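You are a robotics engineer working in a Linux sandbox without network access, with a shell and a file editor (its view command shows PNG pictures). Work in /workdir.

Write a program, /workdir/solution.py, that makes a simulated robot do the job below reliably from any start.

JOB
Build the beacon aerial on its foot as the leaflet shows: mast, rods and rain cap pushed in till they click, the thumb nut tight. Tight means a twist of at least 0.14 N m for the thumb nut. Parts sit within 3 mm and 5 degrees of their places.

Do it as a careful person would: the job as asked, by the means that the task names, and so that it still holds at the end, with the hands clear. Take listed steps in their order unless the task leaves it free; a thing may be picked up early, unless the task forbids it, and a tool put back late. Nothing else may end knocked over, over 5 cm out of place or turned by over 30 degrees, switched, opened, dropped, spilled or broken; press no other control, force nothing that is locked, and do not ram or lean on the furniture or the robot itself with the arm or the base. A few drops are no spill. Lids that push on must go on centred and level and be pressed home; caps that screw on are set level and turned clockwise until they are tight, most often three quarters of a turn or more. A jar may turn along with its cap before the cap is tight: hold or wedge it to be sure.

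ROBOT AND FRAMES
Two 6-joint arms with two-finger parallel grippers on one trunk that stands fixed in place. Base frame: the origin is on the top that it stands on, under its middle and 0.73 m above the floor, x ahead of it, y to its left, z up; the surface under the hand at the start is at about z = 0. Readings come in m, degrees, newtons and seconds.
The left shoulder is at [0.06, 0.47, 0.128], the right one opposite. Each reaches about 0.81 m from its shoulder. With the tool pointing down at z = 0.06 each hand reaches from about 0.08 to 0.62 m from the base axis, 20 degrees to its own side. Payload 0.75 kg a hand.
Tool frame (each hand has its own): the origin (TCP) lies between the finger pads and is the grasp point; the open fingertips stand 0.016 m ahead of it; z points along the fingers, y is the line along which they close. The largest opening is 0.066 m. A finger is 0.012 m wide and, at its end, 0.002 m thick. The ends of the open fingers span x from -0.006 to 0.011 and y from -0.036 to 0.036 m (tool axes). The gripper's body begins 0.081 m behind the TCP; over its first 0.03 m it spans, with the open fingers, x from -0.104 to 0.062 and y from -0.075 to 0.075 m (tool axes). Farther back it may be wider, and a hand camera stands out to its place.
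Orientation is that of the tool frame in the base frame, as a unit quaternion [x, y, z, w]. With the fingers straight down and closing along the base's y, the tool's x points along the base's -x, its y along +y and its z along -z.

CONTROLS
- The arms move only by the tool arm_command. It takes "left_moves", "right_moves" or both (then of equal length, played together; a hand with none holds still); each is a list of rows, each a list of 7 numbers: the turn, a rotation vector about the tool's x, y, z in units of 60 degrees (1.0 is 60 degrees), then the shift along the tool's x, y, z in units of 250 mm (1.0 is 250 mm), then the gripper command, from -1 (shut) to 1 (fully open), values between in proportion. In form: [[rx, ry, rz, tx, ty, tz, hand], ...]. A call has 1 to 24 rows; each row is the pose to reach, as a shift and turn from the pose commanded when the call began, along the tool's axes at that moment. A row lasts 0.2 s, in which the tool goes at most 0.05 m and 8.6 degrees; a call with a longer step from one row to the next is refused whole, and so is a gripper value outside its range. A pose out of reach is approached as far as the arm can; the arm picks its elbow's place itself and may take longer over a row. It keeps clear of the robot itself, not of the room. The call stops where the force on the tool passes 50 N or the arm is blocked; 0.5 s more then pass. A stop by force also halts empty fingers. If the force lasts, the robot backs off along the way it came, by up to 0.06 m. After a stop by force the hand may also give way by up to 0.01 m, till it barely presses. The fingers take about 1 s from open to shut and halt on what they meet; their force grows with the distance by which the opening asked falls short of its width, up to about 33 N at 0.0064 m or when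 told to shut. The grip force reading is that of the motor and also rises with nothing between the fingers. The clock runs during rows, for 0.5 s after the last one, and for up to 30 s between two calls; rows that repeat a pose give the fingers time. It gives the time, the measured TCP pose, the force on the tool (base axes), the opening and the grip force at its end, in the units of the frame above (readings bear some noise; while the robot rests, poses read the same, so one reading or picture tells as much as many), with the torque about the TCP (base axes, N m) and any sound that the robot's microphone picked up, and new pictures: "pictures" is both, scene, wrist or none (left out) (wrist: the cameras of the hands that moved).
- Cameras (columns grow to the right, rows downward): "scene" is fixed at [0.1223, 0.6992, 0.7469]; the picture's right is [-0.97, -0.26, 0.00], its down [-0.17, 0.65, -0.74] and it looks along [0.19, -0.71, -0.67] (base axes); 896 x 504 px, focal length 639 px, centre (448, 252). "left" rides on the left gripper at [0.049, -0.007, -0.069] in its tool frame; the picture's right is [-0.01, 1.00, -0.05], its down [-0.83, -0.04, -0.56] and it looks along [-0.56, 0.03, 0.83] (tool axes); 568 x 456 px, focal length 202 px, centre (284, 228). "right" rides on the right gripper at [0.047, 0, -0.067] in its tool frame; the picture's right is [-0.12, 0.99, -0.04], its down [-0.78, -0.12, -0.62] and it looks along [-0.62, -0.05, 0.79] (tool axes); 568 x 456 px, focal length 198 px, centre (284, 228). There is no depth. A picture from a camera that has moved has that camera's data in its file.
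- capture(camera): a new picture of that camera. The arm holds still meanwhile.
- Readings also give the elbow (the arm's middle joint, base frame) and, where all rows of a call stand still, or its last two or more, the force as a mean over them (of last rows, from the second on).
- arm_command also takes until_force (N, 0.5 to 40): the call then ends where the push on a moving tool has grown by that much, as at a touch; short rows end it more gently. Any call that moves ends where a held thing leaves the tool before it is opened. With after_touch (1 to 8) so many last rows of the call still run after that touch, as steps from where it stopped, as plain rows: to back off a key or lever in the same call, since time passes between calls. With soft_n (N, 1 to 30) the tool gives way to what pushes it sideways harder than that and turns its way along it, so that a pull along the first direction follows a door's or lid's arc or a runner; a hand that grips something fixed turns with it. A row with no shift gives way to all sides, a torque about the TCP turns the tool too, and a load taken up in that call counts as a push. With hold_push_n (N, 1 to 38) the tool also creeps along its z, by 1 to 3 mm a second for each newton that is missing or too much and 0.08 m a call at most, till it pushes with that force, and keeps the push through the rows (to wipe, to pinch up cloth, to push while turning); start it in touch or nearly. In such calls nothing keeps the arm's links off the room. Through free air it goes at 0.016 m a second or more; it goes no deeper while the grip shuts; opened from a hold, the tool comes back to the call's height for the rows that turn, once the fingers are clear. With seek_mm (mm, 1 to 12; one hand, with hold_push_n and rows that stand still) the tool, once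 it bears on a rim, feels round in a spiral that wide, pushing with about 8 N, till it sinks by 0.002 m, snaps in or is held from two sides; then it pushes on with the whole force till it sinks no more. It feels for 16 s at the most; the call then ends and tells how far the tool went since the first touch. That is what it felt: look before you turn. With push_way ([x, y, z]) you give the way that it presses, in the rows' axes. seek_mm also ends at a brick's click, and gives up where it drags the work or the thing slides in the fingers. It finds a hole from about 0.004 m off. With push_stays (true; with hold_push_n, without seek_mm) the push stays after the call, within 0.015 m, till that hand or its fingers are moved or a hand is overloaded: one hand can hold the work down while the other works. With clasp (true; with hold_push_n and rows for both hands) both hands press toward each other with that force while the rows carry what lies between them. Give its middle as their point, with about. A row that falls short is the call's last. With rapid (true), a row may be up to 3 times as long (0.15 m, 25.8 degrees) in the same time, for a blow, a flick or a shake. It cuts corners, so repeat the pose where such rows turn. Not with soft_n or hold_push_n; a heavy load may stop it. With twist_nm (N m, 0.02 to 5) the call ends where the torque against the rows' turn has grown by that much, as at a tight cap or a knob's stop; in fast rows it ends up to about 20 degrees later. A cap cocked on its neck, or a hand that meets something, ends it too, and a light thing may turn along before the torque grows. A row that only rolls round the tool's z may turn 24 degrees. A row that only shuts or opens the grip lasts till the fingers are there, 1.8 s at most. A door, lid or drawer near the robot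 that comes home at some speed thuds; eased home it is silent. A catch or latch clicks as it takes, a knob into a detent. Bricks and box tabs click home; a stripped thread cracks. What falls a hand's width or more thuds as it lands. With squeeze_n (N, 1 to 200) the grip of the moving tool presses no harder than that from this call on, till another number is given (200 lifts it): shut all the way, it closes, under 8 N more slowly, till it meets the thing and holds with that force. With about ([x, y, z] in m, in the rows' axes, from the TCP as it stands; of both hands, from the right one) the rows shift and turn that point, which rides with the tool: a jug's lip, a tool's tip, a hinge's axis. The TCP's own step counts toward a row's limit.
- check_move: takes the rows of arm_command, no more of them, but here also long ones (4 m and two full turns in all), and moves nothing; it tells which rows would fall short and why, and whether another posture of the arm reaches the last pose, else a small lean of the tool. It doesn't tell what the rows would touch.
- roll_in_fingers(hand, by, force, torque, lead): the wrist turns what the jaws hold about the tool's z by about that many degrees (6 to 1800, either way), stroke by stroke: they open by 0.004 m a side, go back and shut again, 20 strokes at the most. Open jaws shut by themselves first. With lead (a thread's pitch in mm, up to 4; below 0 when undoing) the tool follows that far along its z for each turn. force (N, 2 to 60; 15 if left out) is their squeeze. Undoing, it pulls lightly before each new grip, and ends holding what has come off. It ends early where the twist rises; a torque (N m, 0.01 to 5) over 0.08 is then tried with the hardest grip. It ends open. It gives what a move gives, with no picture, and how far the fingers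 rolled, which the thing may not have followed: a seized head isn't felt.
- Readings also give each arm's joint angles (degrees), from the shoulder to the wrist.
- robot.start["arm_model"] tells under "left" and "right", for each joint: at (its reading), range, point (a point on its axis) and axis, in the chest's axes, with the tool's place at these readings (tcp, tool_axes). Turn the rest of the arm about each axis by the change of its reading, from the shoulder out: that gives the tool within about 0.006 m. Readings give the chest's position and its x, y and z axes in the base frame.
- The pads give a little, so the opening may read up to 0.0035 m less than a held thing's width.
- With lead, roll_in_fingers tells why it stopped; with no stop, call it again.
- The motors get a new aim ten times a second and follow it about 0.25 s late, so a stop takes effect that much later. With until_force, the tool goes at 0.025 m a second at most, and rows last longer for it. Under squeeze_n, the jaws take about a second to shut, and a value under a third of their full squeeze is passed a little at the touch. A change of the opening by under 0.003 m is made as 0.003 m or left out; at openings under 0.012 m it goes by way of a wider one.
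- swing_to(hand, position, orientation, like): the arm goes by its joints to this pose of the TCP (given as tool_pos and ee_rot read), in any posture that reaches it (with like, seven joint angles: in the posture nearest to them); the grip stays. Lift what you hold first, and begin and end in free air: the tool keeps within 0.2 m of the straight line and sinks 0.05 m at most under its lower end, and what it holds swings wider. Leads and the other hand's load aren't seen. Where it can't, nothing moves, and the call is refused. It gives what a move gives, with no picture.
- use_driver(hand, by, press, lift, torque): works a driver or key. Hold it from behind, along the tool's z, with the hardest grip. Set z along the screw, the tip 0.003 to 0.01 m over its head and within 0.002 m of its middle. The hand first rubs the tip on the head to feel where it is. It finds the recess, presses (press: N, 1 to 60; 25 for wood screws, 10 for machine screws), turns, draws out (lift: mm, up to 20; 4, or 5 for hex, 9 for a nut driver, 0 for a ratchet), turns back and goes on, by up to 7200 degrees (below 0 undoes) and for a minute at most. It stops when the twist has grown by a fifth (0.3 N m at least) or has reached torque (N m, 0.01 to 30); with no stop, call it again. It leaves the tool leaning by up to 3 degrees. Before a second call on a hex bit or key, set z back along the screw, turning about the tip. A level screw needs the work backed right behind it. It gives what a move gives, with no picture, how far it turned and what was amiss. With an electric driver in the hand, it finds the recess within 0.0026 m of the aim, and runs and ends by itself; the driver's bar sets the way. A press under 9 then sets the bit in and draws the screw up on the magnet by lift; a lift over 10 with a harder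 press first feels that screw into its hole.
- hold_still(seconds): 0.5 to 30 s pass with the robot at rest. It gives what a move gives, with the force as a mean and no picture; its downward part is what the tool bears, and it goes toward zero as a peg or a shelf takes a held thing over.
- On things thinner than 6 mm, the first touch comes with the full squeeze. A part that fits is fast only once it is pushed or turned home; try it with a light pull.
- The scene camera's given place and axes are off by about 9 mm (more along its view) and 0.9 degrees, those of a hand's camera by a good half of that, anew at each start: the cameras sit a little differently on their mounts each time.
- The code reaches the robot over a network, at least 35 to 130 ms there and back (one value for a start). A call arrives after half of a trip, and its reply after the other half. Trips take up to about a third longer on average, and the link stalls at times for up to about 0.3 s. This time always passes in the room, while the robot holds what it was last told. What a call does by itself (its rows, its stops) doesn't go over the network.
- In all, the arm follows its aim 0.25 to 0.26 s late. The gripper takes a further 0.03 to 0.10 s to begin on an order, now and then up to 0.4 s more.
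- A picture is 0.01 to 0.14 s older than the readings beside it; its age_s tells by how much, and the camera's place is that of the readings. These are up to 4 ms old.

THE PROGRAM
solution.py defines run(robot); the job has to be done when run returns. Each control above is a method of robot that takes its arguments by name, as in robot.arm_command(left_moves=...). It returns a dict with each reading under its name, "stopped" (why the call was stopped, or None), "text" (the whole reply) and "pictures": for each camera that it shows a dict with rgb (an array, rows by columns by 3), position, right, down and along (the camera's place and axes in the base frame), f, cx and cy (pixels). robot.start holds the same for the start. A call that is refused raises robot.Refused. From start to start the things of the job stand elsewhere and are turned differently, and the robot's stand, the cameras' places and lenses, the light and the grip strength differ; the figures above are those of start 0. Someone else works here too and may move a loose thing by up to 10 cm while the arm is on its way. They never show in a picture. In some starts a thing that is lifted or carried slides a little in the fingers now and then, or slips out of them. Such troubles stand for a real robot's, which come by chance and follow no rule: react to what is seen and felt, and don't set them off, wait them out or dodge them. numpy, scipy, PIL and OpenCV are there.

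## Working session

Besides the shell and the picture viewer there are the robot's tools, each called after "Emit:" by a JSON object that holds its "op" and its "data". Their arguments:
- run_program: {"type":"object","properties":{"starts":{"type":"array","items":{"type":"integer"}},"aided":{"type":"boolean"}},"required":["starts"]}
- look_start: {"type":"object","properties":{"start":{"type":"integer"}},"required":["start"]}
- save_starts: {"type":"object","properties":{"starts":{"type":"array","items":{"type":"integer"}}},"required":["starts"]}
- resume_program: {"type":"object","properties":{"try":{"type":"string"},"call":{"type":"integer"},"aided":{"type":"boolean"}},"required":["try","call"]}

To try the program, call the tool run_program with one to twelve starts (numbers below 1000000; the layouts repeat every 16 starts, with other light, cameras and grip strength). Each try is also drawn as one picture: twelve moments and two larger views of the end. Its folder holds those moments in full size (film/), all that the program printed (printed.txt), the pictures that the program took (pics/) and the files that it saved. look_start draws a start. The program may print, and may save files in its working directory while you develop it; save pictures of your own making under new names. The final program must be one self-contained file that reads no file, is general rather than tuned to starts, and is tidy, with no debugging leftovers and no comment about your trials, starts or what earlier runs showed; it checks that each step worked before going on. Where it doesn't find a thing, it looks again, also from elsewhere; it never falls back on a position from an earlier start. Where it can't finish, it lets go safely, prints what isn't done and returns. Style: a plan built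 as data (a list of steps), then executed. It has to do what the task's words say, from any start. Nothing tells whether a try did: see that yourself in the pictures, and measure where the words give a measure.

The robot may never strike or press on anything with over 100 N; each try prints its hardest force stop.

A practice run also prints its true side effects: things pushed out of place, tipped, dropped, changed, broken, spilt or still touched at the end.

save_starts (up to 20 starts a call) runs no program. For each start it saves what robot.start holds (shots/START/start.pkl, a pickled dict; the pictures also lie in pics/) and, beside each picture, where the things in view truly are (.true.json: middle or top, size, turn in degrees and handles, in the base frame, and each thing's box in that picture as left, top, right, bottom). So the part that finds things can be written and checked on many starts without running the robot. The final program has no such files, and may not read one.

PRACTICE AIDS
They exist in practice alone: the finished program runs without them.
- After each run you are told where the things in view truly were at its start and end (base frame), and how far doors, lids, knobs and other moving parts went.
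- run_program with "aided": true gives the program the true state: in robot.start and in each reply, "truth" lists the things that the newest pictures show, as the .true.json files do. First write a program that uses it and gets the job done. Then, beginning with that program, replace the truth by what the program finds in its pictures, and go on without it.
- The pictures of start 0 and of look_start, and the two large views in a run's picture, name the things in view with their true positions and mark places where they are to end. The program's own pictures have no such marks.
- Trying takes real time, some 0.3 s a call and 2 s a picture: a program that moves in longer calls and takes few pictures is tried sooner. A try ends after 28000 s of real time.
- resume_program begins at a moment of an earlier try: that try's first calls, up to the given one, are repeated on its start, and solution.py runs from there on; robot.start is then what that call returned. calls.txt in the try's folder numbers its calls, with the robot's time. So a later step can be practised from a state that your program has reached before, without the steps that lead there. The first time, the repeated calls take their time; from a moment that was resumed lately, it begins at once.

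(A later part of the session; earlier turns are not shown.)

```bash
cd /workdir && cat src/view.py src/parts.py
```

```text
CELL = 0.0015
TABLE = np.stack(np.meshgrid(np.arange(-0.08, 0.72, CELL), np.arange(-0.64, 0.6, CELL), [0], indexing="ij"), -1)[:, :, 0]
LEAFLET = np.array([(0, -0.21, 0), (0, 0.21, 0), (0.107, 0.21, 0.265), (0.107, -0.21, 0.265)])


class View:
    """A picture from a hand's camera, with the arm as it stood."""

    def __init__(self, belief, arm, data):
        self.belief, self.arm, self.picture, self.seen = belief, copy(arm), Picture(data), {}
        Fingers(arm.width).cover(self.picture, inverse(arm.mount))
        pixels = self.pixels(TABLE[60:400:6, 160:700:6]).reshape(-1, 2)
        shown = pixels[self.picture.shows(pixels)]
        self.wood = np.median(self.picture.colours(shown) if len(shown) else self.picture.rgb[0], 0)

    @property
    def camera(self):
        return self.belief.camera(self.arm)

    def pixels(self, points):
        return self.picture.pixels(apply(inverse(self.camera), points))

    def tinted(self, colour, pixels):
        red, green, blue = np.moveaxis(np.log((self.picture.colours(pixels) + 4) / (self.wood + 4)), -1, 0)
        tints = np.stack([np.maximum(red, blue), red - blue, red + blue - 2 * green], -1)
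        ranges = [TINTS[each] for each in colour.split(" or ")]
        return np.any([((least < tints) & (tints < most)).all(-1) for least, most in ranges], 0)

    def match(self, points, directions, colours, turns):
        """How well (%) a level outline and its colour patches fit, for each heading and every second cell of the table."""
        pixels = self.pixels(TABLE + Z * np.median(points[:, 2]))
        shown = self.picture.shows(pixels)
        fields = {colour: cv2.dilate(np.uint8(self.tinted(colour, pixels) & shown), None) for colour in colours}
        fields.update(enumerate(nearness(edge_gaps(self.picture.colours(pixels), shown), 1.5)))
        margin, (rows, columns) = int(norm(points[:, :2]).max() / CELL) + 2, shown.shape
        fields = {key: np.pad((250 * field).astype(np.uint16), margin) for key, field in fields.items()}

        def mean_under(spots, heading, keys):
            cells = np.rint(apply(spun(heading), spots)[:, :2] / CELL).astype(int) + margin
            return sum(fields[key][row:row + rows:2, column:column + columns:2]
                       for (row, column), key in zip(cells, keys)) / np.float32(250 * len(cells))

        def scores(heading):
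            fits = [mean_under(spots, heading, [colour] * len(spots)) for colour, spots in colours.items()]
            return mean_under(points, heading, slant_of(apply(spun(heading), directions) * [1, -1, 0])) * np.prod(fits, 0)

        return np.array([np.uint8(100 * scores(heading)) for heading in turns])

    def likely_places(self, kind, tilt):
        """The poses on the table at which such a thing fits best at that tilt."""
        shape, rest = self.belief.shape(kind), self.belief.resting(kind, tilt, tilt == tilts(kind)[0])
        colours = {colour: apply(rest, spots * self.belief.mm) for colour, spots in patches(kind, rest).items()}
        eye, height = apply(inverse(rest), 20 * Z), np.vstack(list(colours.values()))[0, 2]
        points, directions = shape.edges(eye, 0.012 if kind == "foot" else 0.0035)
        keep = ~shape.hides(eye, points)
        points, directions = apply(rest, points), directions @ rest[:3, :3].T
        keep &= (np.abs(points[:, 2] - height) < 0.0065) & (np.abs(directions[:, 2]) < 0.8) & (points[:, 0] < 0.06)
        turns = rad(headings(kind, tilt, 5))
        scores = self.match(points[keep], directions[keep], colours, turns)
        best, places = scores.max(0), []
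        while best.max() > 25 and len(places) < 60:
            row, column = np.unravel_index(best.argmax(), best.shape)
            places.append(pose(TABLE[2 * row, 2 * column]) @ spun(turns[scores[:, row, column].argmax()]) @ rest)
            cv2.circle(best, (int(column), int(row)), 3, 0, -1)
        return sorted(places, key=lambda place: -self.likeness(kind, inverse(self.camera) @ place))

    def colouring(self, kind, frame):
        """The share of a thing's patches that show their colour. The mast hides half of its own."""
        shares = [self.tinted(colour, self.picture.pixels(apply(frame, spots * self.belief.mm))).mean()
                  for colour, spots in patches(kind, self.camera @ frame).items()]
        return min(np.mean(shares) * (2 if kind == "mast" else 1), 1)

    def likeness(self, kind, frame):
        points, normals = outline(self.picture, self.belief.shape(kind), frame)
        nearness = self.picture.nearness(self.picture.pixels(points), slant_of(normals), 2.5)
        return nearness.sum() / (len(points) + 5) + 0.35 * self.colouring(kind, frame)

    def doubt(self, place, other):
        """Covariance, for another view, of a pose that has been seen from here alone."""
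        ray = np.r_[apply(inverse(place), self.camera[:3, 3]), 0, 0, 0]
        rates = self.belief.error_rates(self.arm, place) - self.belief.error_rates(other.arm, place)
        return spread(2, 3) + np.outer(ray, ray) * 0.025 ** 2 + rates @ self.belief.covariance @ rates.T

    def is_clear(self, kind, place, bodies):
        """Whether such a thing would be in plain view at a place: neither behind nor right before any of the bodies."""
        back = inverse(self.camera)
        points = 1.1 * apply(back @ place, self.belief.shape(kind).edges(X, 0.005)[0] * [0.4, 0.4, 1])
        blockers = [(shape, back @ frame) for shape, frame in bodies]
        return norm(points).min() < 0.55 and visible(self.picture, points, blockers).mean() > 0.7

    def sight(self, kind, place, source):
        """Fits such a thing near a place that the source view suggests."""
        found = fit(self.picture, self.belief.shape(kind), inverse(self.camera) @ place, source.doubt(place, self))
        clutter = 0.43 if is_rod(kind) else 0.58 if has_fallen(kind, place) else 0.55
        support = found.share - 0.6 * (1 - self.colouring(kind, found.frame)) - clutter
        return Sighting(self, found, max(support, -0.1))

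    def sightings(self, kind, tilt):
        """Everything in the picture that has the edges and the colour of such a thing at that tilt."""
        if (kind, tilt) not in self.seen:
            places = self.likely_places(kind, tilt)[:10 if is_rod(kind) else 3]
            self.seen[kind, tilt] = [self.sight(kind, place, self) for place in places]
        return [sighting for sighting in self.seen[kind, tilt] if sighting.support > 0]


@dataclass
class Sighting:
    """A fit in a view, and by how much it is better than one that clutter gives."""

    view: View
    fit: Fit
    support: float

    @property
    def place(self):
        return self.view.camera @ self.fit.frame


def support(sightings):
    return sum(sighting.support for sighting in sightings)


def find(kind, tilt, views, bodies):
    """Groups of sightings, one for each such thing that the views may show beside the known bodies."""
    def clear(sightings):
        return sorted((each for each in sightings if each.view.is_clear(kind, each.place, bodies)),
                      key=lambda each: -each.support)

    leads = []
    for lead in clear(sighting for view in views for sighting in view.sightings(kind, tilt)):
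        if all(norm((lead.place - other.place)[:3, 3]) > 0.012 for other in leads):
            leads.append(lead)
    groups = [clear(view.sight(kind, lead.place, lead.view) for view in views if view.is_clear(kind, lead.place, bodies))
              for lead in leads[:5]]
    return [group for group in groups if group]


def find_leaflet(views):
    """The middle of the leaflet's lower edge, with x pointing behind it."""
    points, directions = map(np.vstack, zip(*(line(LEAFLET[side - 1], LEAFLET[side], 0.025) for side in range(4))))
    shifts = np.array(list(product(np.arange(0.42, 0.75, 0.012), np.arange(-0.3, 0.3, 0.015), [0])))
    turns = rad(np.arange(-30, 31, 3))

    def score(view, heading):
        pixels, onward = (view.pixels(apply(spun(heading), points + step * directions) + shifts[:, None]) for step in (0, 0.01))
        fits = view.picture.nearness(pixels, slant_of((onward - pixels)[..., ::-1] * [1, -1]), 3)
        return np.where(view.picture.shows(pixels), fits, 0.25).sum(1)

    scores = np.array([sum(score(view, heading) for view in views) for heading in turns])
    turned, shifted = np.unravel_index(scores.argmax(), scores.shape)
    return pose(shifts[shifted]) @ spun(turns[turned])


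SOCKETS = [("round", 3, 25 * side + 12.5 * Z, side) for side in (X, Y, -X, -Y)]
BORE = [("square", 8.8, 0 * Z, Z), ("square", 7.3, 26 * Z, Z)]
ROD = [("round", 2.4, 0.8, 12.1), ("round", 6.4, 12.1, 39.9)]
SOLIDS = {
    "foot": [("square", 55, 0, 6), ("round", 19.8, 6, 38), ("square", 7, 38, 86)],
    "reflector hub": [("square", 25, 0, 26)],
    "feed hub": [("square", 25, 0, 26), ("round", 17.5, 26, 32)],
    "mast": [("square", 11, 0, 100.5), ("square", 7, 100.5, 123), ("round", 2.8, 123, 145)],
    "block": [("square", 25, 0, 8), ("square", 7, 8, 22)],
    "thumb nut": [("round", 8, 0, 7.4), ("round", 13, 7.4, 15.9)],
    "rain cap": [("round", 21, 0, 25.2), ("dome", 19.9, 25.2, 31.7)],
    "reflector rod": ROD + [("round", 4, 39.9, 177.5)],
    "dipole rod": ROD + [("round", 4, 39.9, 157.5)],
}
MARKS = {
    "foot": [("round", 2.8, (x, y, 9), Z) for x in (43, -43) for y in (43, -43)],
    "reflector hub": BORE,
    "feed hub": [("round", 14.8, 32 * Z, Z), *BORE, *SOCKETS],
    "thumb nut": [("round", 2.8, 0 * Z, Z), ("round", 2.8, 15.9 * Z, Z)],
    "rain cap": [("round", 17.6, 0 * Z, Z), ("round", 19.1, 27.2 * Z, Z)],
    "reflector rod": [("round", 1.6, 0 * Z, Z)],
    "dipole rod": [("round", 1.6, 0 * Z, Z)],
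}
# Ranges of brightness, red over blue and both over green, as logarithms against the table's colour.
TINTS = {
    "grey": ((-0.9, -0.7, -0.2), (0.6, -0.09, 0.33)),
    "black": ((-2.8, -0.7, -0.2), (0.05, -0.08, 0.33)),
    "white": ((-0.3, -0.7, -0.2), (1.4, -0.04, 0.33)),
    "glare": ((0.1, -0.7, -0.2), (1.4, -0.03, 0.33)),
    "silver": ((-0.5, -0.7, -0.2), (1.4, -0.05, 0.33)),
    "brass": ((-1.0, 0.02, -1.4), (1.2, 1.4, 0.05)),
    "plug": ((-1.0, -0.12, -1.2), (1.2, 1.2, 0.06)),
    "orange": ((-0.9, 0.25, -2.0), (1.2, 3.0, 0.9)),
    "red": ((-1.3, 0.1, 0.25), (0.9, 3.0, 3.5)),
}
RING = np.array([turn(Z * rad(angle))[0] for angle in range(0, 360, 45)])
SLEEVE = np.array(list(product([0], (-3.5, 3.5), (18, 26, 34))))
PATCHES = {
    "foot": {"grey": 38 * RING + 6 * Z},
    "reflector hub": {"black": 18 * RING + 26 * Z},
    "feed hub": {"white": 22 * RING + 26 * Z},
    "mast": {"silver": 9 * RING[::2] + 100 * Z},
    "thumb nut": {"brass or glare": 8 * RING + 16 * Z},
    "rain cap": {"orange": 13 * RING + 24 * Z},
    "reflector rod": {"black": SLEEVE, "plug": np.outer([3, 5, 7], Z), "silver": np.outer([48, 60, 72, 84], Z)},
    "dipole rod": {"red or orange": SLEEVE, "plug or glare": np.outer([3, 5, 7], Z)},
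}
# The tilts from upright, in degrees, at which a part may come to rest after a fall.
FALLEN_TILTS = {"reflector hub": (90, 180), "feed hub": (90, 180), "mast": (90,), "thumb nut": (52, 90, 180), "rain cap": (90, 180)}
GRIP_HEIGHTS = {"foot": 0, "reflector hub": 13, "feed hub": 13, "mast": 80, "thumb nut": 10, "rain cap": 13,
                "reflector rod": 31, "dipole rod": 31}
HOLDER_HEIGHTS = {"mast": 8, "reflector rod": 13.6, "dipole rod": 13.6}


def kind_of(name):
    return name.rstrip(" 0123456789")


def is_rod(name):
    return kind_of(name).endswith("rod")


def is_round(name):
    return SOLIDS[kind_of(name)][0][0] == "round"


def tilts(name):
    """The tilts at which a thing can rest, beginning with that in which it is laid out."""
    return (90.5,) if is_rod(name) else (0, *FALLEN_TILTS.get(name, ()))


def tilt_of(name, place):
    return min(tilts(name), key=lambda tilt: abs(rad(tilt) - np.arctan2(norm(place[:2, 2]), place[2, 2])))


def headings(name, tilt, step):
    """The turns on the table, in degrees, at which a thing at that tilt looks different."""
    return range(0, 360 if tilt % 180 else 1 if is_round(name) else 90, step)


def has_fallen(name, place):
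    return tilt_of(name, place) != tilts(name)[0]


def patches(kind, place):
    """For each colour of a thing, the spots on it (mm) that show that colour from above."""
    if not has_fallen(kind, place):
        return PATCHES[kind]
    form, half, low, high = max(SOLIDS[kind], key=lambda solid: solid[1])
    flank = product([-half * (form == "square")], (-0.6 * half, 0, 0.6 * half), np.linspace(low, high, 5)[1::2])
    return dict.fromkeys(PATCHES[kind], (half - 2) * RING + low * Z if place[2, 2] < -0.7 else np.array(list(flank)))


def spun(angle):
    return pose(axes=turn(Z * angle))


def nearest_spin(name, frame, other):
    """The turn about the thing's own axis that leaves it looking the same and brings frame nearest to other."""
    between = frame[:3, :3].T @ other[:3, :3]
    angle = np.arctan2(between[1, 0] - between[0, 1], between[0, 0] + between[1, 1])
    return spun(angle if is_round(name) else np.round(angle / rad(90)) * rad(90))
```

```bash
cd /workdir && cat src/rig.py src/room.py src/paths.py
```

```text
class Rig:
    """Moves the hands to true poses and looks through their cameras."""

    def __init__(self, robot):
        self.robot, self.clicked = robot, False
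        self.arms = [Arm(side, robot.start) for side in ("left", "right")]
        self.belief = Belief(self.arms)
        self.room = Room(self.belief, self.arms)
        for arm in self.arms:
            arm.mount = true_mount(Picture(robot.start["pictures"][arm.side]), Fingers(arm.width), arm.mount)

    def take(self, reply):
        for arm in self.arms:
            arm.take(reply)
        self.clicked |= bool(re.search("heard:.*(snap|click)", reply["text"]))
        return reply

    def play(self, arm, poses, may_stop=(), **options):
        """Commands the poses, one to a row. A stop is trouble unless one of the words in may_stop tells of it."""
        for first in range(0, len(poses), 20):
            batch = poses[first:first + 20]
            steps = [twist(inverse(arm.commanded) @ each) for each in batch]
            rows = [np.r_[step[3:] / rad(60), step[:3] / 0.25, 2 * arm.opening / OPEN - 1].tolist() for step in steps]
            try:
                reply = self.take(self.robot.arm_command(**{f"{arm.side}_moves": rows}, **options))
            except self.robot.Refused as refusal:
                raise Trouble(f"a move of the {arm.side} arm was refused: {refusal}") from refusal
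            reason = reply["stopped"] or "out of reach" in reply["text"] and "it could not reach"
            if reason:
                arm.order(arm.read if reply["stopped"] else arm.forward(arm.solve(arm.read) - arm.SAG))
                if any(word in reason for word in may_stop):
                    break
                arm.balks.append(arm.read)
                raise Trouble(f"the {arm.side} arm stopped: {reason}")
            for each in batch:
                arm.order(each)
        return reply

    def look(self, arm):
        reply = self.play(arm, [arm.commanded], pictures="wrist")
        self.belief.moved(arm)
        return View(self.belief, arm, reply["pictures"][arm.side])

    def set_fingers(self, arm, opening):
        rows = 2 + int(abs(arm.width - opening) / 0.012)
        arm.opening = opening
        self.play(arm, [arm.commanded] * rows)

    def follow(self, arm, poses, lead, **options):
        """Takes the tool through true poses, with the joints' commands that far ahead of their readings."""
        commands = [arm.commanded]
        for each in poses:
            angles = np.clip(self.belief.angles(arm, each) + lead, *arm.ends)
            commands += straight(commands[-1], arm.forward(angles), 1.03)
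        return self.play(arm, commands[1:] + commands[-1:], **options)

    def cross(self, arm, goal):
        """Takes the hand through free air to about that pose."""
        poses, spare = route(self.room, arm, self.belief.tool(arm), goal)
        note("route", arm.side, len(poses), "spare %.0f" % (spare * 1e3)) if spare < 0 else 0  # dev
        if spare < -0.02:
            raise Trouble(f"the {arm.side} hand has no clear way")
        arm.commanded = arm.forward(arm.solve(arm.read) + 0.7 * np.clip(arm.lead, -0.04, 0.04) + 0.3 * (arm.wound - arm.SAG))
        self.follow(arm, poses, -arm.SAG)

    def park(self, arm):
        if norm((arm.read - parking(arm))[:3, 3]) > 0.05:
            self.cross(arm, parking(arm))

    def travel(self, arm, goal):
        """Crosses over with the other hand out of the way."""
        self.park(next(other for other in self.arms if other is not arm))
        self.cross(arm, goal)

    def miss(self, arm, goal):
        """Shift and turn, in the base's axes, that the readings still have to make."""
        wanted = arm.forward(self.belief.angles(arm, goal))
        return np.r_[(wanted - arm.read)[:3, 3], turn_vector(wanted @ inverse(arm.read))]

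    def steer(self, arm, goal):
        """One straight move to a pose near by, which first winds up each joint against its friction."""
        before = arm.solve(arm.read)
        wanted = self.belief.angles(arm, goal) - before
        wanted *= np.abs(wanted) > rad(0.05)
        winding = (np.sign(wanted) * arm.friction - arm.wound) * (wanted != 0) * 0.85
        start = arm.solve(arm.commanded) + winding
        poses = straight(arm.forward(start), arm.forward(start + wanted), 0.3)
        self.play(arm, poses + poses[-1:] * 2)
        short = np.clip((wanted - arm.solve(arm.read) + before) * np.sign(wanted), -0.005, 0.005)
        arm.friction = np.clip(arm.friction + 0.08 * short * (np.abs(winding) > arm.friction), rad(0.03), rad(1))

    def rise(self, arm, height):
        """Goes straight up by that much, and tips the hand outward where the arm would have to stretch."""
        tool = self.belief.tool(arm)
        across = np.cross(unit((tool[:3, 3] - arm.shoulder) * [1, 1, 0]), Z)
        goals = [pose(tool[:3, 3] + height * Z, turn(across * rad(tip)) @ tool[:3, :3]) for tip in range(0, 21, 4)]
        self.steer(arm, max(goals, key=lambda goal: min(self.belief.angles(arm, goal)[2], arm.EASY[0, 2])))

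    def glide(self, arm, goal, within=0.003, tries=3):
        """Goes straight to a pose near by, and makes up for what the soft joints leave over."""
        strain = np.zeros(3)
        for again in range(tries):
            self.steer(arm, goal)
            left = self.miss(arm, goal)
            strain += left[:3]
            note("strain %.0f" % (norm(strain) * 1e3), again) if norm(strain) > 0.008 else 0  # dev
            if norm(left[:3]) < within and norm(left[3:]) < 15 * within:
                break
            if again and norm(strain) > 0.018 and norm(left[:3]) > 0.004:
                self.follow(arm, [self.belief.tool(arm)], -arm.SAG)
                arm.balks.append(arm.read)
                raise Trouble(f"something holds the {arm.side} hand up")

    def inch(self, arm, tool, depth):
        """Comes up to tool(depth), or to a touch, in short steps along the poses tool(gap). Returns the gap and the lead."""
        way, leads, gaps = unit((tool(0) - tool(1))[:3, 3]), [], [np.inf] * 3
        while True:
            miss = self.miss(arm, tool(0))[:3]
            gap = miss @ way
            note("inch gap %.1f" % (gap * 1e3), "lat", (miss - gap * way) * 1e3, "F %.1f" % (-arm.force @ way))  # dev
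            if gap < gaps[-1] - 0.0003:
                leads.append(arm.lead)
            if gap < depth + 0.0012 or gap > gaps[-3] - 0.0006:
                return gap, np.mean(leads[-2:], 0)
            gaps.append(gap)
            self.steer(arm, pose(-0.35 * (miss - gap * way)) @ tool(max(gap - 0.002, depth)))

    def bear(self, arm, angles, force):
        """Bears on something from that posture. More force than the arm keeps up without stalling is given briefly."""
        rates = arm.rates(angles)[:3]
        strain = rates.T @ (force @ arm.read[:3, :3]) / arm.STIFFNESS
        share = STALL_LAG / max(norm(rates @ strain), STALL_LAG)
        peak, steady = arm.forward(angles + strain), arm.forward(angles + share * strain)
        poses = straight(arm.commanded, steady, 0.3)
        if share < 1:
            poses += straight(steady, peak) + [peak] + straight(peak, steady)
        return self.play(arm, poses + [steady], may_stop=["blocked", "reach"])["stopped"]

    def push(self, arm, tool, depth, most):
        """Pushes along the line of poses tool(gap), hard only once past depth, till a click or a stop. Returns the gap."""
        way = unit((tool(0) - tool(1))[:3, 3])
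        (gap, lead), force, self.clicked = self.inch(arm, tool, depth), 0, False
        free = arm.force  # dev
        for _ in range(50):
            entered = gap < depth - 0.003
            stride = 0.004 if entered and gap > 0.006 else 0.002
            if self.bear(arm, self.belief.angles(arm, tool(gap - stride)) + lead, force * way):
                lead = -arm.SAG
            gap, before = self.miss(arm, tool(0))[:3] @ way, gap
            m = self.miss(arm, tool(0)); note("push gap %.1f" % (gap * 1e3), "lat", (m[:3] - gap * way) * 1e3, "rot", np.degrees(m[3:]), "F %.1f of %.0f" % ((free - arm.force) @ way, force), free - arm.force)  # dev
            force = force + 3 if before - gap < 0.3 * stride else max(force - 600 * (before - gap), 0)
            if self.clicked or gap < -0.006 or force > (most if gap < depth - 0.003 else min(most, 10)):
                break
        self.bear(arm, arm.solve(arm.read) + lead - arm.wound, 0 * way)
        return gap

    def leaps(self, arm, name):
        """Covariances of ever larger surprises: a thing can slide and turn on what it rests on, or swivel in the fingers."""
        place, lengths = self.belief[name], (0, 4, 10)
        if name != arm.holds:
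            return [carried(spread(mm, np.multiply([0.2, 0.2, 1.5], mm)), pose(axes=place[:3, :3].T)) for mm in lengths]
        swivels = [carried(spread([4, 1, 4], [2, degrees, 2]), inverse(place) @ pose(0.01 * Z)) for degrees in (18, 30)]
        return [spread(mm, 1.5 * mm) for mm in lengths] + swivels

    def track(self, view, name, slack=1, loose=False):
        """Fits a thing near where it is believed to be, else farther off, and learns from that.

        A loose thing that is found far off has slid or swivelled; with a fixed one, the error is the arm's.
        """
        belief, arm = self.belief, view.arm
        others = [other for other in belief.things if other != name and (not is_rod(other) or other == arm.holds)]
        blockers = [(belief.shape(other), belief.in_view(arm, other)[0]) for other in others]
        best, culprit, leaps = None, name if loose else f"{arm.side} drift", self.leaps(arm, name)
        for rank, leap in enumerate(leaps):
            prior = belief.doubt(arm, name) + spread(slack, slack) + leap
            found = fit(view.picture, belief.shape(name), belief.in_view(arm, name)[0], prior, blockers)
            if not best or found.share > max(best.share + 0.04 * (1 + rank), 0.55):
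                best = found
                belief.loosen(culprit, leap)
                note("  leap", name, rank) if rank else 0  # dev
            if best.share > (0.72 if loose else 0.5):
                break
        _last[0] = belief.shape(name), belief.in_view(arm, name)[0], best, blockers  # dev
        if best.share < (0.38 if is_rod(name) else 0.45) or best.count < 15:
            return False
        if belief.learn(arm, name, best, 60):
            return True
        belief.loosen(culprit, spread(4, 6))
        return best.share > 0.6 and belief.learn(arm, name, best, 60)


ARM_BASE = Shape([("square", 102, 0, 10), ("round", 110, 0, 88), ("round", 60, 0, 165)])
POLE_BASE = Shape([("round", 56, 0, 65)])
POLE = Shape([("round", 30, 0, 600)])
PARKED_HAND = Shape([("square", 85, 215, 500)])
BOARD = Shape([("square", 225, 0, 150)])
RACK_PIECE = Shape([("square", 45, 0, 20)])


def parking(arm):
    return pose((0.27, 0.52 * arm.sign, 0.25), DOWN)


class Room:
    """What the hands have to keep clear of."""

    def __init__(self, belief, arms):
        self.belief, self.arms, self.racks, self.leaflet = belief, arms, [], []
        self.fixtures = [(POLE_BASE, np.eye(4)), (POLE, pose(0.06 * Z, turn(-Y * rad(10))))]
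        self.fixtures += [(ARM_BASE, pose(arm.shoulder * [1, 1, 0])) for arm in arms]

    def place_leaflet(self, edge):
        self.leaflet = [(BOARD, edge @ pose(axes=turn(Y * rad(112))) @ pose(-0.08 * X - 0.008 * Z))]

    def add_holder(self, name):
        """Notes the block or the stretch of rack under a thing."""
        place = self.belief[name]
        if name == "mast":
            self.fixtures.append((self.belief.shape("block"), pose(-Z * place[2, 3]) @ place))
        elif is_rod(name):
            heading = spun(np.arctan2(place[1, 2], place[0, 2]))
            self.racks += [(RACK_PIECE, pose(apply(place, along * Z) * [1, 1, 0]) @ heading) for along in (0.1, 0.19)]

    def things(self, but=()):
        held = [arm.holds for arm in self.arms]
        return [(self.belief.shape(name), self.belief[name]) for name in self.belief.things if name not in (*held, *but)]

    def bodies(self, but=()):
        return self.fixtures + self.leaflet + self.things(but)

    def clearance(self, arm, tools, opening, carrying=False, but=()):
        """The least distance from the hand, or what it carries, to anything but the table, for each pose."""
        clouds = [arm.body(tool, opening) for tool in tools]
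        points, room = np.array([cloud for cloud, _ in clouds]), clouds[0][1]
        if carrying and arm.holds:
            load = apply(self.belief[arm.holds], self.belief.shape(arm.holds).edges(X, 0.006)[0])
            points, room = np.hstack([points, [apply(tool, load) for tool in tools]]), np.pad(room, (0, len(load)))
        other = next(parking(each)[:3, 3] * [1, 1, 0] for each in self.arms if each is not arm)
        bodies = self.bodies(but) + [(PARKED_HAND, pose(other + ahead * X)) for ahead in (-0.1, 0.05)]
        gaps = distances(bodies, points.reshape(-1, 3)).reshape(len(tools), -1)
        return (gaps - room).min(1), (points[..., 2] - room).min(1)


def lift_path(shape, place, height=0.09):
    """Points that a thing passes as it is lifted from a place."""
    points = apply(place, shape.edges(X, 0.008)[0])
    return np.vstack([points + rise * Z for rise in np.linspace(0, height, 7)])


def distances(bodies, points, enough=0.1):
    gaps = np.full(len(points), enough)
    for shape, frame in bodies:
        extent = max(np.hypot(1.42 * half, high) for _, half, _, high in shape.solids)
        near = norm(points - frame[:3, 3]) < extent + enough
        if near.any():
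            gaps[near] = np.minimum(gaps[near], shape.distance(apply(inverse(frame), points[near])))
    return gaps


ROW_SHIFT, ROW_TURN = 0.045, rad(8.3)


def rows_needed(poses):
    steps = np.array([twist(inverse(a) @ b) for a, b in zip(poses, poses[1:])])
    return np.maximum(norm(steps[:, :3]) / ROW_SHIFT, norm(steps[:, 3:]) / ROW_TURN)


def straight(start, end, pace=1.0):
    """Poses one row apart from start, which is left out, to end."""
    count, whole = int(rows_needed([start, end])[0] / pace) + 1, twist(inverse(start) @ end)
    return [start @ nudge(whole * (row + 1) / count) for row in range(count)]


def sweep(arm, start, end, height, roll_at):
    """Poses from start to end by the joints, no lower than height. The wrist rolls at that share of the way, if given."""
    stops = first, last = arm.solve(start), arm.solve(end)
    if roll_at is not None:
        halt = (first + roll_at * (last - first))[:5]
        stops = first, np.r_[halt, first[5]], np.r_[halt, last[5]], last
    poses = [start]
    for a, b in zip(stops, stops[1:]):
        count = int(8.4 * rows_needed([arm.forward(angles) for angles in np.linspace(a, b, 9)]).max()) + 2
        for angles in np.linspace(a, b, count)[1:]:
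            poses += straight(poses[-1], arm.raised(arm.forward(angles), height))
    return poses[1:]


def route(room, arm, start, end):
    """The lowest way up, across and down from start to end that keeps clear of everything."""
    best, most = None, -np.inf
    for height, roll_at in product((0.1, 0.14, 0.18, 0.22, 0.26, 0.3, 0.34), (None, 0.5, 0, 1)):
        over_start, over_end = arm.raised(start, height), arm.raised(end, height)
        up, down = straight(start, over_start, 0.8), straight(over_end, end, 0.6)
        across = sweep(arm, over_start, over_end, height, roll_at)
        gaps = np.minimum(*room.clearance(arm, [start, *up, *across, *down], arm.width, carrying=True))
        places = np.array([start, *up, *across, *down])[:, :2, 3]
        needed = np.minimum(*(gaps[end] - 0.004 + 0.6 * norm(places - places[end]) for end in (0, -1)))
        spare = min((gaps - np.minimum(needed, 0.028)).min(), min(arm.ease(arm.solve(each)) + 3 for each in across) / 1000)
        if spare > most:
            best, most = up + across + down, spare
        if spare >= 0:
            break
    return best, most
```

```bash
cd /workdir && cat st.py; cat an57.py; cat an61.py; cat d10.py; cat d1.py; cat src/belief.py
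```

```text
# load a checkpoint offline
import sys,pickle,time,glob
exec(''.join(open('src/%s.py'%m).read() for m in 'geo shape fit parts arm belief view room paths grasps rig handle build'.split()))
np.set_printoptions(precision=1, suppress=True, linewidth=200)
def note(*a): pass
def load(path):
    s=pickle.load(open(path,'rb'))
    def make(cls, d): o = cls.__new__(cls); o.__dict__.update(d); return o
    b = make(Builder, s['rest']); b.arms = [make(Arm, d) for d in s['arms']]; b.belief = make(Belief, s['belief']); b.room = Room(b.belief, b.arms)
    b.room.fixtures, b.room.racks, b.room.leaflet = ([(make(Shape, dict(d, blunt=[])), f) for d, f in s[k]] for k in ('fixtures', 'racks', 'leaflet'))
    h = s['rest'].get('hold'); b.hold = h and Hold(b.arms[h[0]], make(Grasp, h[1]), h[2], 0, 0)
    return b
def worst(R,arm,tool,opening,carrying=False,but=()):
    pts,room=arm.body(tool,opening); lab=['finger']*84+['hand']*len(HAND_POINTS)+['cam']*len(CAMERA_POINTS)+['fore']*12
    if carrying: l=apply(tool@R.belief[arm.holds],R.belief.shape(arm.holds).edges(X,.006)[0]); pts=np.vstack([pts,l]); room=np.pad(room,(0,len(l))); lab+=['load']*len(l)
    names=['polebase','pole','baseL','baseR','block','leaflet']+[n for n in R.belief.things if n!=arm.holds and n not in but]
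    out=[(round(float((s.distance(apply(inverse(f),pts))-room).min()*1e3)),n,lab[(s.distance(apply(inverse(f),pts))-room).argmin()]) for n,(s,f) in zip(names,R.bodies(but))]
    return min(out)
def drop_views(b,path):
    out=[]
    for ad,data,truth in pickle.load(open(path,'rb'))['views']:
        a=Arm.__new__(Arm); a.__dict__.update(ad); v=View(b.belief,a,data); v.truth=truth; out.append(v)
    return out
def truth_in(views,name):
    return next((t for v in views for t in v.truth if name in t['name'] and 'block' not in t['name']),None)
def crop(v,pt,r=45,s=3,fit=None,shape=None):
    im=(255*(v.picture.rgb[:,:,::-1]/255)**.7).astype(np.uint8); c=np.rint(v.pixels(np.array([pt]))[0]).astype(int)
    im=cv2.resize(cv2.getRectSubPix(im,(2*r+1,2*r+1),(float(c[0]),float(c[1]))),None,fx=s,fy=s,interpolation=cv2.INTER_CUBIC)
    if fit is not None:
        for q in v.picture.pixels(outline(v.picture,shape,fit.frame)[0]): cv2.circle(im,tuple(np.rint((q-c+r+.5)*s).astype(int).tolist()),1,(0,255,0),-1)
    return im
DROPS=['thumb nut','rain cap','feed hub','reflector hub','mast']
exec(open('st.py').read())
def show(b,n,vs,t,tag=''):
    t0=time.time(); out=[]
    for tilt in tilts(n):
        g=sorted(find(n,tilt,vs,b.room.things([n])),key=support,reverse=True)
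        if g:
            pl=g[0][0].place; c=apply(pl,Z*b.belief.mm*SOLIDS[n][-1][3]/2)
            out.append('%s%d: %.2f d%.0f [%s]'%('*' if abs(tilt-t['tilt'])<15 else '',tilt,support(g[0]),norm((c-t['centre'])[:2])*1e3,' '.join('%.0f/%d'%(100*s.fit.share,s.fit.count) for s in sorted(g[0],key=lambda s:vs.index(s.view))[:3])))
        else: out.append('%s%d: -'%('*' if abs(tilt-t['tilt'])<15 else '',tilt))
    print(tag,n[:9],*out,'%.0fs'%(time.time()-t0),sep=' | ',flush=True)
if __name__=='__main__':
  for d in sorted(glob.glob('runs/032_start*')):
    for i,n in enumerate(DROPS):
        try: b=load(f'{d}/state{300+i}.pkl')
        except FileNotFoundError: continue
        vs=drop_views(b,f"{d}/drop_{n.replace(' ','_')}.pkl"); t=truth_in(vs,n)
        if t and t['centre'][2]>-.1 and (len(sys.argv)>1 or t['tilt']>5): show(b,n,vs[:3],t,d[-3:])
__name__='x'; exec(open('an57.py').read())
for f in sorted(glob.glob('runs/033_start*/drop_4*'+''.join(sys.argv[1:])+'.pkl')):
    d,nm=f.rsplit('/',1); i=nm[5:8]; n=nm[9:-4].replace('_',' ')
    b=load(f'{d}/state{i}.pkl'); vs=drop_views(b,f); t=truth_in(vs,n)
    if t: show(b,n,vs,t,d[-3:]+' '+i)
_fo=Rig.follow; _ins=Builder.insert; _arm=[None]; _done=set(); _rng=[None]
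def _ins2(self,step,hold):
    if _rng[0] is None: _rng[0]=np.random.default_rng(int(abs(self.belief['foot'][0,3])*1e7))
    if step.part not in _done and _rng[0].random()<(.3 if 'reflector' in step.part else .5 if 'dipole' in step.part else .8): _arm[0]=1
    _done.add(step.part)
    return _ins(self,step,hold)
def _fo2(self,arm,poses,lead,**o):
    if _arm[0] and arm.holds and len(poses)>7:
        _arm[0]=None; k=int(_rng[0].integers(2,min(len(poses)-4,10))); _fo(self,arm,poses[:k],lead)
        arm.opening=min(arm.width+.015,OPEN); _fo(self,arm,poses[k:k+2],lead); arm.opening=0
        note('DRAGTEST slip',arm.holds,k,len(poses),arm.read[:3,3]*1e3); raise Trouble('made slip')
    return _fo(self,arm,poses,lead,**o)
Rig.follow=_fo2; Builder.insert=_ins2
def run(robot):
    if STATE: b,i0=restore(robot,STATE); i0=b.__dict__.get('at',i0)
    else: b=Builder(robot); i0=None
    try:
        if i0 is None: b.take_stock(); b.at=-1; checkpoint(b,99); i0=-1
        if i0<0:
            way=b.in_the_way(); note('ASIDE',way)
            for name in way: b.persist(b.set_aside,name)
        for i in range(max(i0,0),13):
            if i!=i0: b.clicked=False
            b.at=i; checkpoint(b,i)
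            if not b.persist(b.mount,PLAN[i]): note('FAILED',i); break
        else: note('ALL DONE'); b.at=13; checkpoint(b,13)
    except Trouble as t: note('FAILED',t)
    b.stand_back()
def run(robot):
    if STATE: b,i0=restore(robot,STATE); i0=b.__dict__.get('at',i0)
    else: b=Builder(robot); i0=None
    try:
        if i0 is None: b.take_stock(); b.at=-1; checkpoint(b,99); i0=-1
        if i0<0:
            way=b.in_the_way(); note('ASIDE',way)
            for name in way: b.persist(b.set_aside,name)
        for i in range(max(i0,0),13):
            if i!=i0: b.clicked=False
            b.at=i; checkpoint(b,i)
            if not b.persist(b.mount,PLAN[i]): note('FAILED',i); break
        else: note('ALL DONE'); b.at=13; checkpoint(b,13)
    except Trouble as t: note('FAILED',t)
    b.stand_back()


class Belief:
    """A Kalman filter over the arms' errors, the size of the kit and the poses of the things.

    Poses are in the base frame with z counted from the table; that of a held thing is in its tool's frame.
    """

    ARM_ERRORS = np.r_[rad([1.2, 0.8, 1.0, 2.5, 2.5, 2.5]), 0.002, 0.002, 0.006, rad([0.35] * 3)]
    DRIFT = spread(0.7, 0.2)

    def __init__(self, arms):
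        self.values, self.slots, self.covariance, self.seen_from = {}, {}, np.zeros((0, 0)), {}
        self.put("size", np.array([0.97]), np.array([[0.025 ** 2]]))
        for arm in arms:
            self.put(arm.side, np.zeros(12), np.diag(self.ARM_ERRORS ** 2))
            self.put(f"{arm.side} drift", np.zeros(6), self.DRIFT)
            self.seen_from[arm.side] = arm.read

    def __getitem__(self, name):
        return self.values[name]

    @property
    def things(self):
        return [name for name, value in self.values.items() if value.ndim == 2]

    @property
    def mm(self):
        """A millimetre of the drawing, in metres."""
        return self["size"][0] / 1000

    def shape(self, name):
        kind = kind_of(name)
        return Shape(SOLIDS[kind], MARKS.get(kind, ()), self["size"][0])

    def resting(self, name, tilt, laid_out=False):
        """The pose of a thing at that tilt on the table, or on its holder, with the point to grip over the origin."""
        kind = kind_of(name)
        tilted = pose(axes=turn(Y * rad(tilt))) @ pose(-GRIP_HEIGHTS[kind] * self.mm * Z)
        lowest = apply(tilted, self.shape(name).edges(X, 0.002)[0])[:, 2].min()
        return pose((laid_out * HOLDER_HEIGHTS.get(kind, 0) * self.mm - lowest) * Z) @ tilted

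    def from_foot(self, name):
        return norm((self[name] - self["foot"])[:3, 3])

    def swap(self, name, other):
        for table in (self.values, self.slots):
            table[name], table[other] = table[other], table[name]

    def put(self, name, value, covariance):
        if name not in self.slots:
            self.slots[name] = slice(len(self.covariance), len(self.covariance) + len(covariance))
            self.covariance = np.pad(self.covariance, (0, len(covariance)))
        self.values[name] = value
        self.loosen(name, covariance, keep=0)

    def rest(self, name, place, slack):
        """Takes a thing to rest on something level, within about slack (mm) of a place."""
        level = spread([slack, slack, 0.2], [0.1, 0.1, min(2 * slack, 10)])
        self.put(name, place, carried(level, pose(axes=place[:3, :3].T)))

    def adopt(self, name, sightings):
        """Starts afresh on a loose thing from its sightings, the best of them first."""
        place = sightings[0].place
        if is_rod(name):
            self.put(name, place, spread(10, 6))
        else:
            rest = self.resting(name, tilt_of(name, place), not has_fallen(name, place))
            (x, y), grip = place[:2, 0 if abs(rest[2, 2]) > 0.9 else 2], apply(place, GRIP_HEIGHTS[name] * self.mm * Z)
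            self.rest(name, pose(grip * [1, 1, 0]) @ spun(np.arctan2(y, x)) @ rest, 30)
            self.loosen(name, spread([0, 0, 4], [1.5, 1.5, 0]) * (name == "mast"))
        for sighting in sightings:
            if sighting.support > 0:
                self.moved(sighting.view.arm)
                self.learn(sighting.view.arm, name, sighting.fit, 30)
        if is_rod(name):
            self.ground(name)

    def ground(self, name):
        """Takes a rod whose sleeve seems all but on the table to lie on it."""
        (_, radius, *ends), (*up, height) = ROD[-1], self[name][2]
        point = min((end * self.mm * Z for end in ends), key=lambda point: point @ up)
        gap, rates = height + point @ up - radius * self.mm, np.zeros((1, len(self.covariance)))
        rates[0, self.slots[name]] = np.r_[up, np.cross(point, up)]
        if gap < 0.004:
            self.correct(rates, [-gap], 1 / (rates @ self.covariance @ rates.T + 0.0002 ** 2))

    def loosen(self, name, covariance, keep=1.0):
        slot = self.slots[name]
        self.covariance[slot] *= keep
        self.covariance[:, slot] *= keep
        self.covariance[slot, slot] += covariance

    def tool(self, arm):
        """Where the tool truly is."""
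        errors = self[arm.side]
        bent = arm.read @ inverse(arm.forward(arm.angles)) @ arm.forward(arm.angles + errors[:6])
        return pose(errors[6:9]) @ bent @ pose(axes=turn(errors[9:])) @ nudge(self[f"{arm.side} drift"])

    def angles(self, arm, tool):
        """The joint readings at which the tool truly has that pose."""
        errors = self[arm.side]
        hand = pose(axes=turn(errors[9:])) @ nudge(self[f"{arm.side} drift"])
        return arm.solve(pose(-errors[6:9]) @ tool @ inverse(hand)) - errors[:6]

    def camera(self, arm):
        return self.tool(arm) @ arm.mount

    def moved(self, arm):
        """Forgets the local part of the arm's error by as much as it has moved since its last picture."""
        gone, name = twist(inverse(self.seen_from[arm.side]) @ arm.read), f"{arm.side} drift"
        keep = 0.97 * np.exp(-norm(gone[:3]) / 0.25 - norm(gone[3:]) / 1.2)
        self.values[name] = keep * self[name]
        self.loosen(name, (1 - keep ** 2) * self.DRIFT, keep)
        self.seen_from[arm.side] = arm.read

    def error_rates(self, arm, place):
        """How the pose in the arm's camera of what rests at a place changes with each estimate of the arm's errors."""
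        rates, carry = np.zeros((6, len(self.covariance))), -adjoint(inverse(place) @ self.tool(arm))
        rates[:, self.slots[arm.side]] = np.c_[carry @ arm.rates(arm.angles), carry[:, :3] @ arm.read[:3, :3].T, carry[:, 3:]]
        rates[:, self.slots[f"{arm.side} drift"]] = carry
        return rates

    def in_view(self, arm, name):
        """The thing's pose in the arm's camera, and how that changes with each estimate."""
        held = arm.holds == name
        seen = inverse(arm.mount if held else self.camera(arm)) @ self[name]
        rates = self.error_rates(arm, self[name]) * (not held)
        rates[:, self.slots[name]] = np.eye(6)
        rates[:3, self.slots["size"]] = inverse(seen)[:3, 3:] / self["size"]
        return seen, rates

    def doubt(self, arm, name):
        """Covariance of the thing's pose in the arm's camera."""
        rates = self.in_view(arm, name)[1]
        return rates @ self.covariance @ rates.T

    def learn(self, arm, name, found, limit=np.inf):
        """Takes in a fit, unless it is too far from what was expected."""
        guess, rates = self.in_view(arm, name)
        spin = nearest_spin(name, found.frame, guess)
        information = adjoint(spin).T @ found.information @ adjoint(spin) * 30 / (30 + found.count)
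        seen = pose(found.frame[:3, 3] * self["size"] / found.size, found.frame[:3, :3]) @ spin
        surprise = -twist(inverse(seen) @ guess)
        weight = information @ np.linalg.inv(np.eye(6) + (self.doubt(arm, name) + spread(0.08, 0.08)) @ information)
        if surprise @ weight @ surprise > limit:
            return False
        self.correct(rates, surprise, weight)
        return True

    def correct(self, rates, surprise, weight):
        gain = self.covariance @ rates.T @ weight
        self.covariance -= gain @ rates @ self.covariance
        self.covariance = (self.covariance + self.covariance.T) / 2
        for key in self.values:
            step = gain[self.slots[key]] @ surprise
            self.values[key] = self[key] @ nudge(step) if self[key].ndim == 2 else self[key] + step
```

```bash
cd /workdir && cat src/fit.py; ls runs/03[2-3]_*/drop_*nut*.pkl; cat ed.py mk.py lg.sh rng.sh
```

```text
class Fingers:
    """Both fingers at one opening, in the tool frame. Corners are (x, outward, z) in mm."""

    OUTLINES = (((8.2, 0.05, 16), (0.4, 0.05, 16)), ((-1.3, 0.3, 14), (-22.7, 6.16, -44.5)),
                ((9.4, 2.0, 15), (15.3, 15.05, -14.5)))
    HULL = ((9.2, 0, 16), (-0.6, 0, 16), (9.2, 1.6, 16), (23.4, 33, -55), (-30, 8.2, -65), (15, 8.2, -65), (15, 40, -65))

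    def __init__(self, width):
        self.width, self.scale = width, 1.0

    def corners(self, corners, side):
        return (np.array(corners) / 1000 + Y * self.width / 2) * [1, side, 1]

    def edges(self, eye, step):
        pieces = [line(*self.corners(ends, side), step / 2) for side in (1, -1) for ends in self.OUTLINES]
        return [np.vstack(column) for column in zip(*pieces)]

    def hides(self, eye, points):
        return np.zeros(len(points), bool)

    def cover(self, picture, tool):
        """Marks the pixels that the fingers take up."""
        for side in (1, -1):
            outline = picture.pixels(apply(tool, self.corners(self.HULL, side)))
            cv2.fillConvexPoly(picture.free, cv2.convexHull(np.rint(outline).astype(np.int32)), 0)
        picture.free = cv2.erode(picture.free, np.ones((7, 7), np.uint8))


def nudge(step):
    return pose(step[:3], turn(step[3:]))


def twist(frame):
    return np.r_[frame[:3, 3], turn_vector(frame)]


def adjoint(frame):
    """Carries a small shift and turn from a frame to the frame it is given in."""
    axes = frame[:3, :3]
    return np.block([[axes, np.cross(frame[:3, 3], axes.T).T], [np.zeros((3, 3)), axes]])


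def spread(mm, degrees):
    """Covariance of a pose from its standard deviations."""
    return np.diag(np.r_[np.ones(3) * mm / 1000, np.ones(3) * rad(degrees)] ** 2)


def carried(covariance, frame):
    return adjoint(frame) @ covariance @ adjoint(frame).T


def visible(picture, points, bodies):
    seen = (points[:, 2] > 0.015) & picture.shows(picture.pixels(points))
    for shape, frame in bodies:
        back = inverse(frame)
        seen[seen] = ~shape.hides(back[:3, 3], apply(back, points[seen]))
    return seen


def outline(picture, shape, frame, blockers=(), spacing=4):
    """The visible edge points of a shape, with their normals in the picture. Blockers are (shape, frame) pairs."""
    points, directions = shape.edges(inverse(frame)[:3, 3], max(norm(frame[:3, 3]), 0.07) * spacing / picture.focal)
    points, directions = apply(frame, points), directions @ frame[:3, :3].T
    seen = visible(picture, points, [(shape, frame), *blockers]) & (norm(np.cross(unit(points), directions)) > 0.15)
    return points[seen], picture.normals(points[seen], directions[seen])


def pixel_rates(picture, points, frame):
    """How the points' pixels move with a small shift and turn of their frame."""
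    rates = np.zeros((len(points), 2, 3))
    rates[:, 0, 0] = rates[:, 1, 1] = 1
    rates[:, :, 2] = -points[:, :2] / points[:, 2:]
    rates = rates @ frame[:3, :3] * (picture.focal / points[:, 2])[:, None, None]
    return np.concatenate([rates, np.cross(apply(inverse(frame), points)[:, None], rates)], 2)


def coarse_step(picture, points, normals, rates, frame, prior):
    """Searches the prior's range for the step that lays most edge points on edges of their own slant."""
    root = np.linalg.cholesky(prior)
    _, gains, modes = np.linalg.svd(rates @ root / np.sqrt(len(rates)), full_matrices=False)
    steps, some = modes @ root.T, slice(None, None, len(points) // 70 + 1)
    points, slants = np.float32(points[some]), slant_of(normals[some])
    own = apply(inverse(frame), points)
    moves = np.float32([(step[:3] + np.cross(step[3:], own)) @ frame[:3, :3].T for step in steps])
    draws, width = np.random.default_rng(0), max(1.5, gains[0] / 3)
    kept = int(np.clip(6 * gains[0], 20, 80))
    tries = np.vstack([np.zeros(6), 1.1 * draws.standard_normal((40 * kept, 6))])
    while True:
        pixels = picture.pixels(points + np.tensordot(np.float32(tries), moves, 1))
        best = tries[np.argsort(0.004 * (tries ** 2).sum(1) - picture.nearness(pixels, slants, width).mean(1))[:kept]]
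        if width < 1.2:
            return best[0] @ steps
        jitter = np.minimum(0.6 * width / gains, 0.5) * draws.standard_normal((12 * kept, 6))
        tries, width = np.vstack([best, np.repeat(best, 12, 0) + jitter]), 0.85 * width


@dataclass
class Fit:
    """A pose in the camera's frame, what the picture alone knows of it, and the share of edges found."""

    frame: np.ndarray
    information: np.ndarray
    share: float
    count: int
    size: float


def fit(picture, shape, guess, prior, blockers=()):
    """Lays the edges of a shape on those in the picture."""
    frame, result = guess, Fit(guess, np.zeros((6, 6)), 0.0, 0, shape.scale)
    pull = np.linalg.inv(prior)
    for width in (None, None, 1.6, 0.9, 0.6):
        points, normals = outline(picture, shape, frame, blockers, 3 if width else 4)
        if len(points) < 10:
            return result
        rates = np.einsum("ni,nij->nj", normals, pixel_rates(picture, points, frame))
        if width is None:
            frame = frame @ nudge(coarse_step(picture, points, normals, rates, frame, prior))
            continue
        offsets, strength = picture.crossings(picture.pixels(points), normals, 4)
        trust = np.where(strength > 1.5, strength / (strength + 6), 0)
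        step, rows, gone = np.zeros(6), np.arange(len(points)), twist(inverse(guess) @ frame)
        for _ in range(5):
            misses = offsets - (rates @ step)[:, None]
            weights = trust / (1 + (misses / width) ** 2) ** 2
            pick = weights.argmax(1)
            weighted = rates.T * weights[rows, pick] / EDGE_NOISE ** 2
            step = np.linalg.solve(weighted @ rates + pull, weighted @ offsets[rows, pick] - pull @ gone)
        frame = frame @ nudge(step)
        found = (np.abs(misses[rows, pick]) < 0.8) & (strength[rows, pick] > 2.5)
        found &= picture.nearness(picture.pixels(points), slant_of(normals), 2.1) > 0.5
        result = Fit(frame, weighted @ rates, found.mean(), int(found.sum()), shape.scale)
    return result


def true_mount(picture, fingers, stated):
    """Where a camera sits on its hand: there the outline of the fingers lies on the starkest edges."""
    def contrast(found):
        points, normals = outline(picture, fingers, found.frame)
        return picture.crossings(picture.pixels(points), normals, 1)[1].max(1).mean()

    guesses = [inverse(stated) @ pose(0.007 * way) for way in (0 * X, X, Y, Z, -X, -Y, -Z)]
    return inverse(max((fit(picture, fingers, guess, carried(spread(4, 0.33), stated)) for guess in guesses), key=contrast).frame)
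runs/032_start100/drop_thumb_nut.pkl
runs/032_start102/drop_thumb_nut.pkl
runs/032_start103/drop_thumb_nut.pkl
runs/032_start105/drop_thumb_nut.pkl
runs/032_start112/drop_thumb_nut.pkl
runs/033_start100/drop_403_thumb_nut.pkl
runs/033_start100/drop_404_thumb_nut.pkl
runs/033_start100/drop_405_thumb_nut.pkl
runs/033_start102/drop_403_thumb_nut.pkl
runs/033_start102/drop_404_thumb_nut.pkl
runs/033_start103/drop_403_thumb_nut.pkl
runs/033_start103/drop_404_thumb_nut.pkl
runs/033_start112/drop_403_thumb_nut.pkl
runs/033_start112/drop_404_thumb_nut.pkl
def sub(f,*pairs):
    p=f if '.' in f else f'/workdir/src/{f}.py'; s=open(p).read()
    for a,b in zip(pairs[::2],pairs[1::2]):
        assert s.count(a)==1,(f,s.count(a),a[:70]); s=s.replace(a,b)
    open(p,'w').write(s)
def span(f,a,b,new):
    p=f if '.' in f else f'/workdir/src/{f}.py'; s=open(p).read(); i=s.index(a); j=s.index(b,i+1) if b else len(s)
    open(p,'w').write(s[:i]+new+s[j:])
"""python3 mk.py driver.py [statefile]  -> dev solution.py ;  python3 mk.py -> final"""
import sys,base64,zlib,pickle
ORDER='geo shape fit parts arm belief view room paths grasps rig handle build'.split()
s=''.join(open(f'src/{n}.py').read() for n in ORDER)
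if len(sys.argv)>1:
    s+=open('dbg.py').read(); st=None
    if len(sys.argv)>2: raw=open(sys.argv[2],'rb').read(); st=base64.b64encode(zlib.compress(raw)); print('resume at call',pickle.loads(raw)['n'])
    m=pickle.load(open('shots/4/start.pkl','rb'))
    for p in m['pictures'].values(): p['rgb']=[[[0]*3]*8]*8
    s+=f'STATE={st!r}\nMODEL={pickle.dumps(m)!r}\n'+open(sys.argv[1]).read()+'''
_run=run
def run(robot):
    try: _run(robot)
    except Exception: note('CRASH',traceback.format_exc())
'''
else: s=''.join(l for l in s.splitlines(True) if not l.rstrip().endswith('# dev'))
open('solution.py','w').write(s); compile(s,'solution.py','exec'); print(len(s.split('\n')),'lines')
#!/bin/bash
# digest: only what is unusual
for d in "$@"; do echo "== $d"; grep -A30 CRASH $d/log.txt | tail -8; grep "ASIDE\|DRAG\|TRY.*False\|TROUBLE\|FAILED\|DONE\|LOCATED\|CLOSER\|PRESS\|STROKE\|TEXT\|route\|strain\|leap\| NO " $d/log.txt | grep -v "heard: snap\|torque grew\|TRY \(reflector hub\|feed hub\|thumb nut\).* gap -\?[0-7]\.[0-9] \|spare -[0-9]$" | sed 's/; the commanded pose is now the measured one//' | cut -c1-150 | head -${N:-40}; done
#!/bin/bash
awk -F'[][ ]' -v a=$2 -v b=$3 '$2>=a && $2<=b' $1/log.txt | sed 's/; the commanded pose is now the measured one//' | cut -c1-${W:-150} | grep -v "${X:-inch}"
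```

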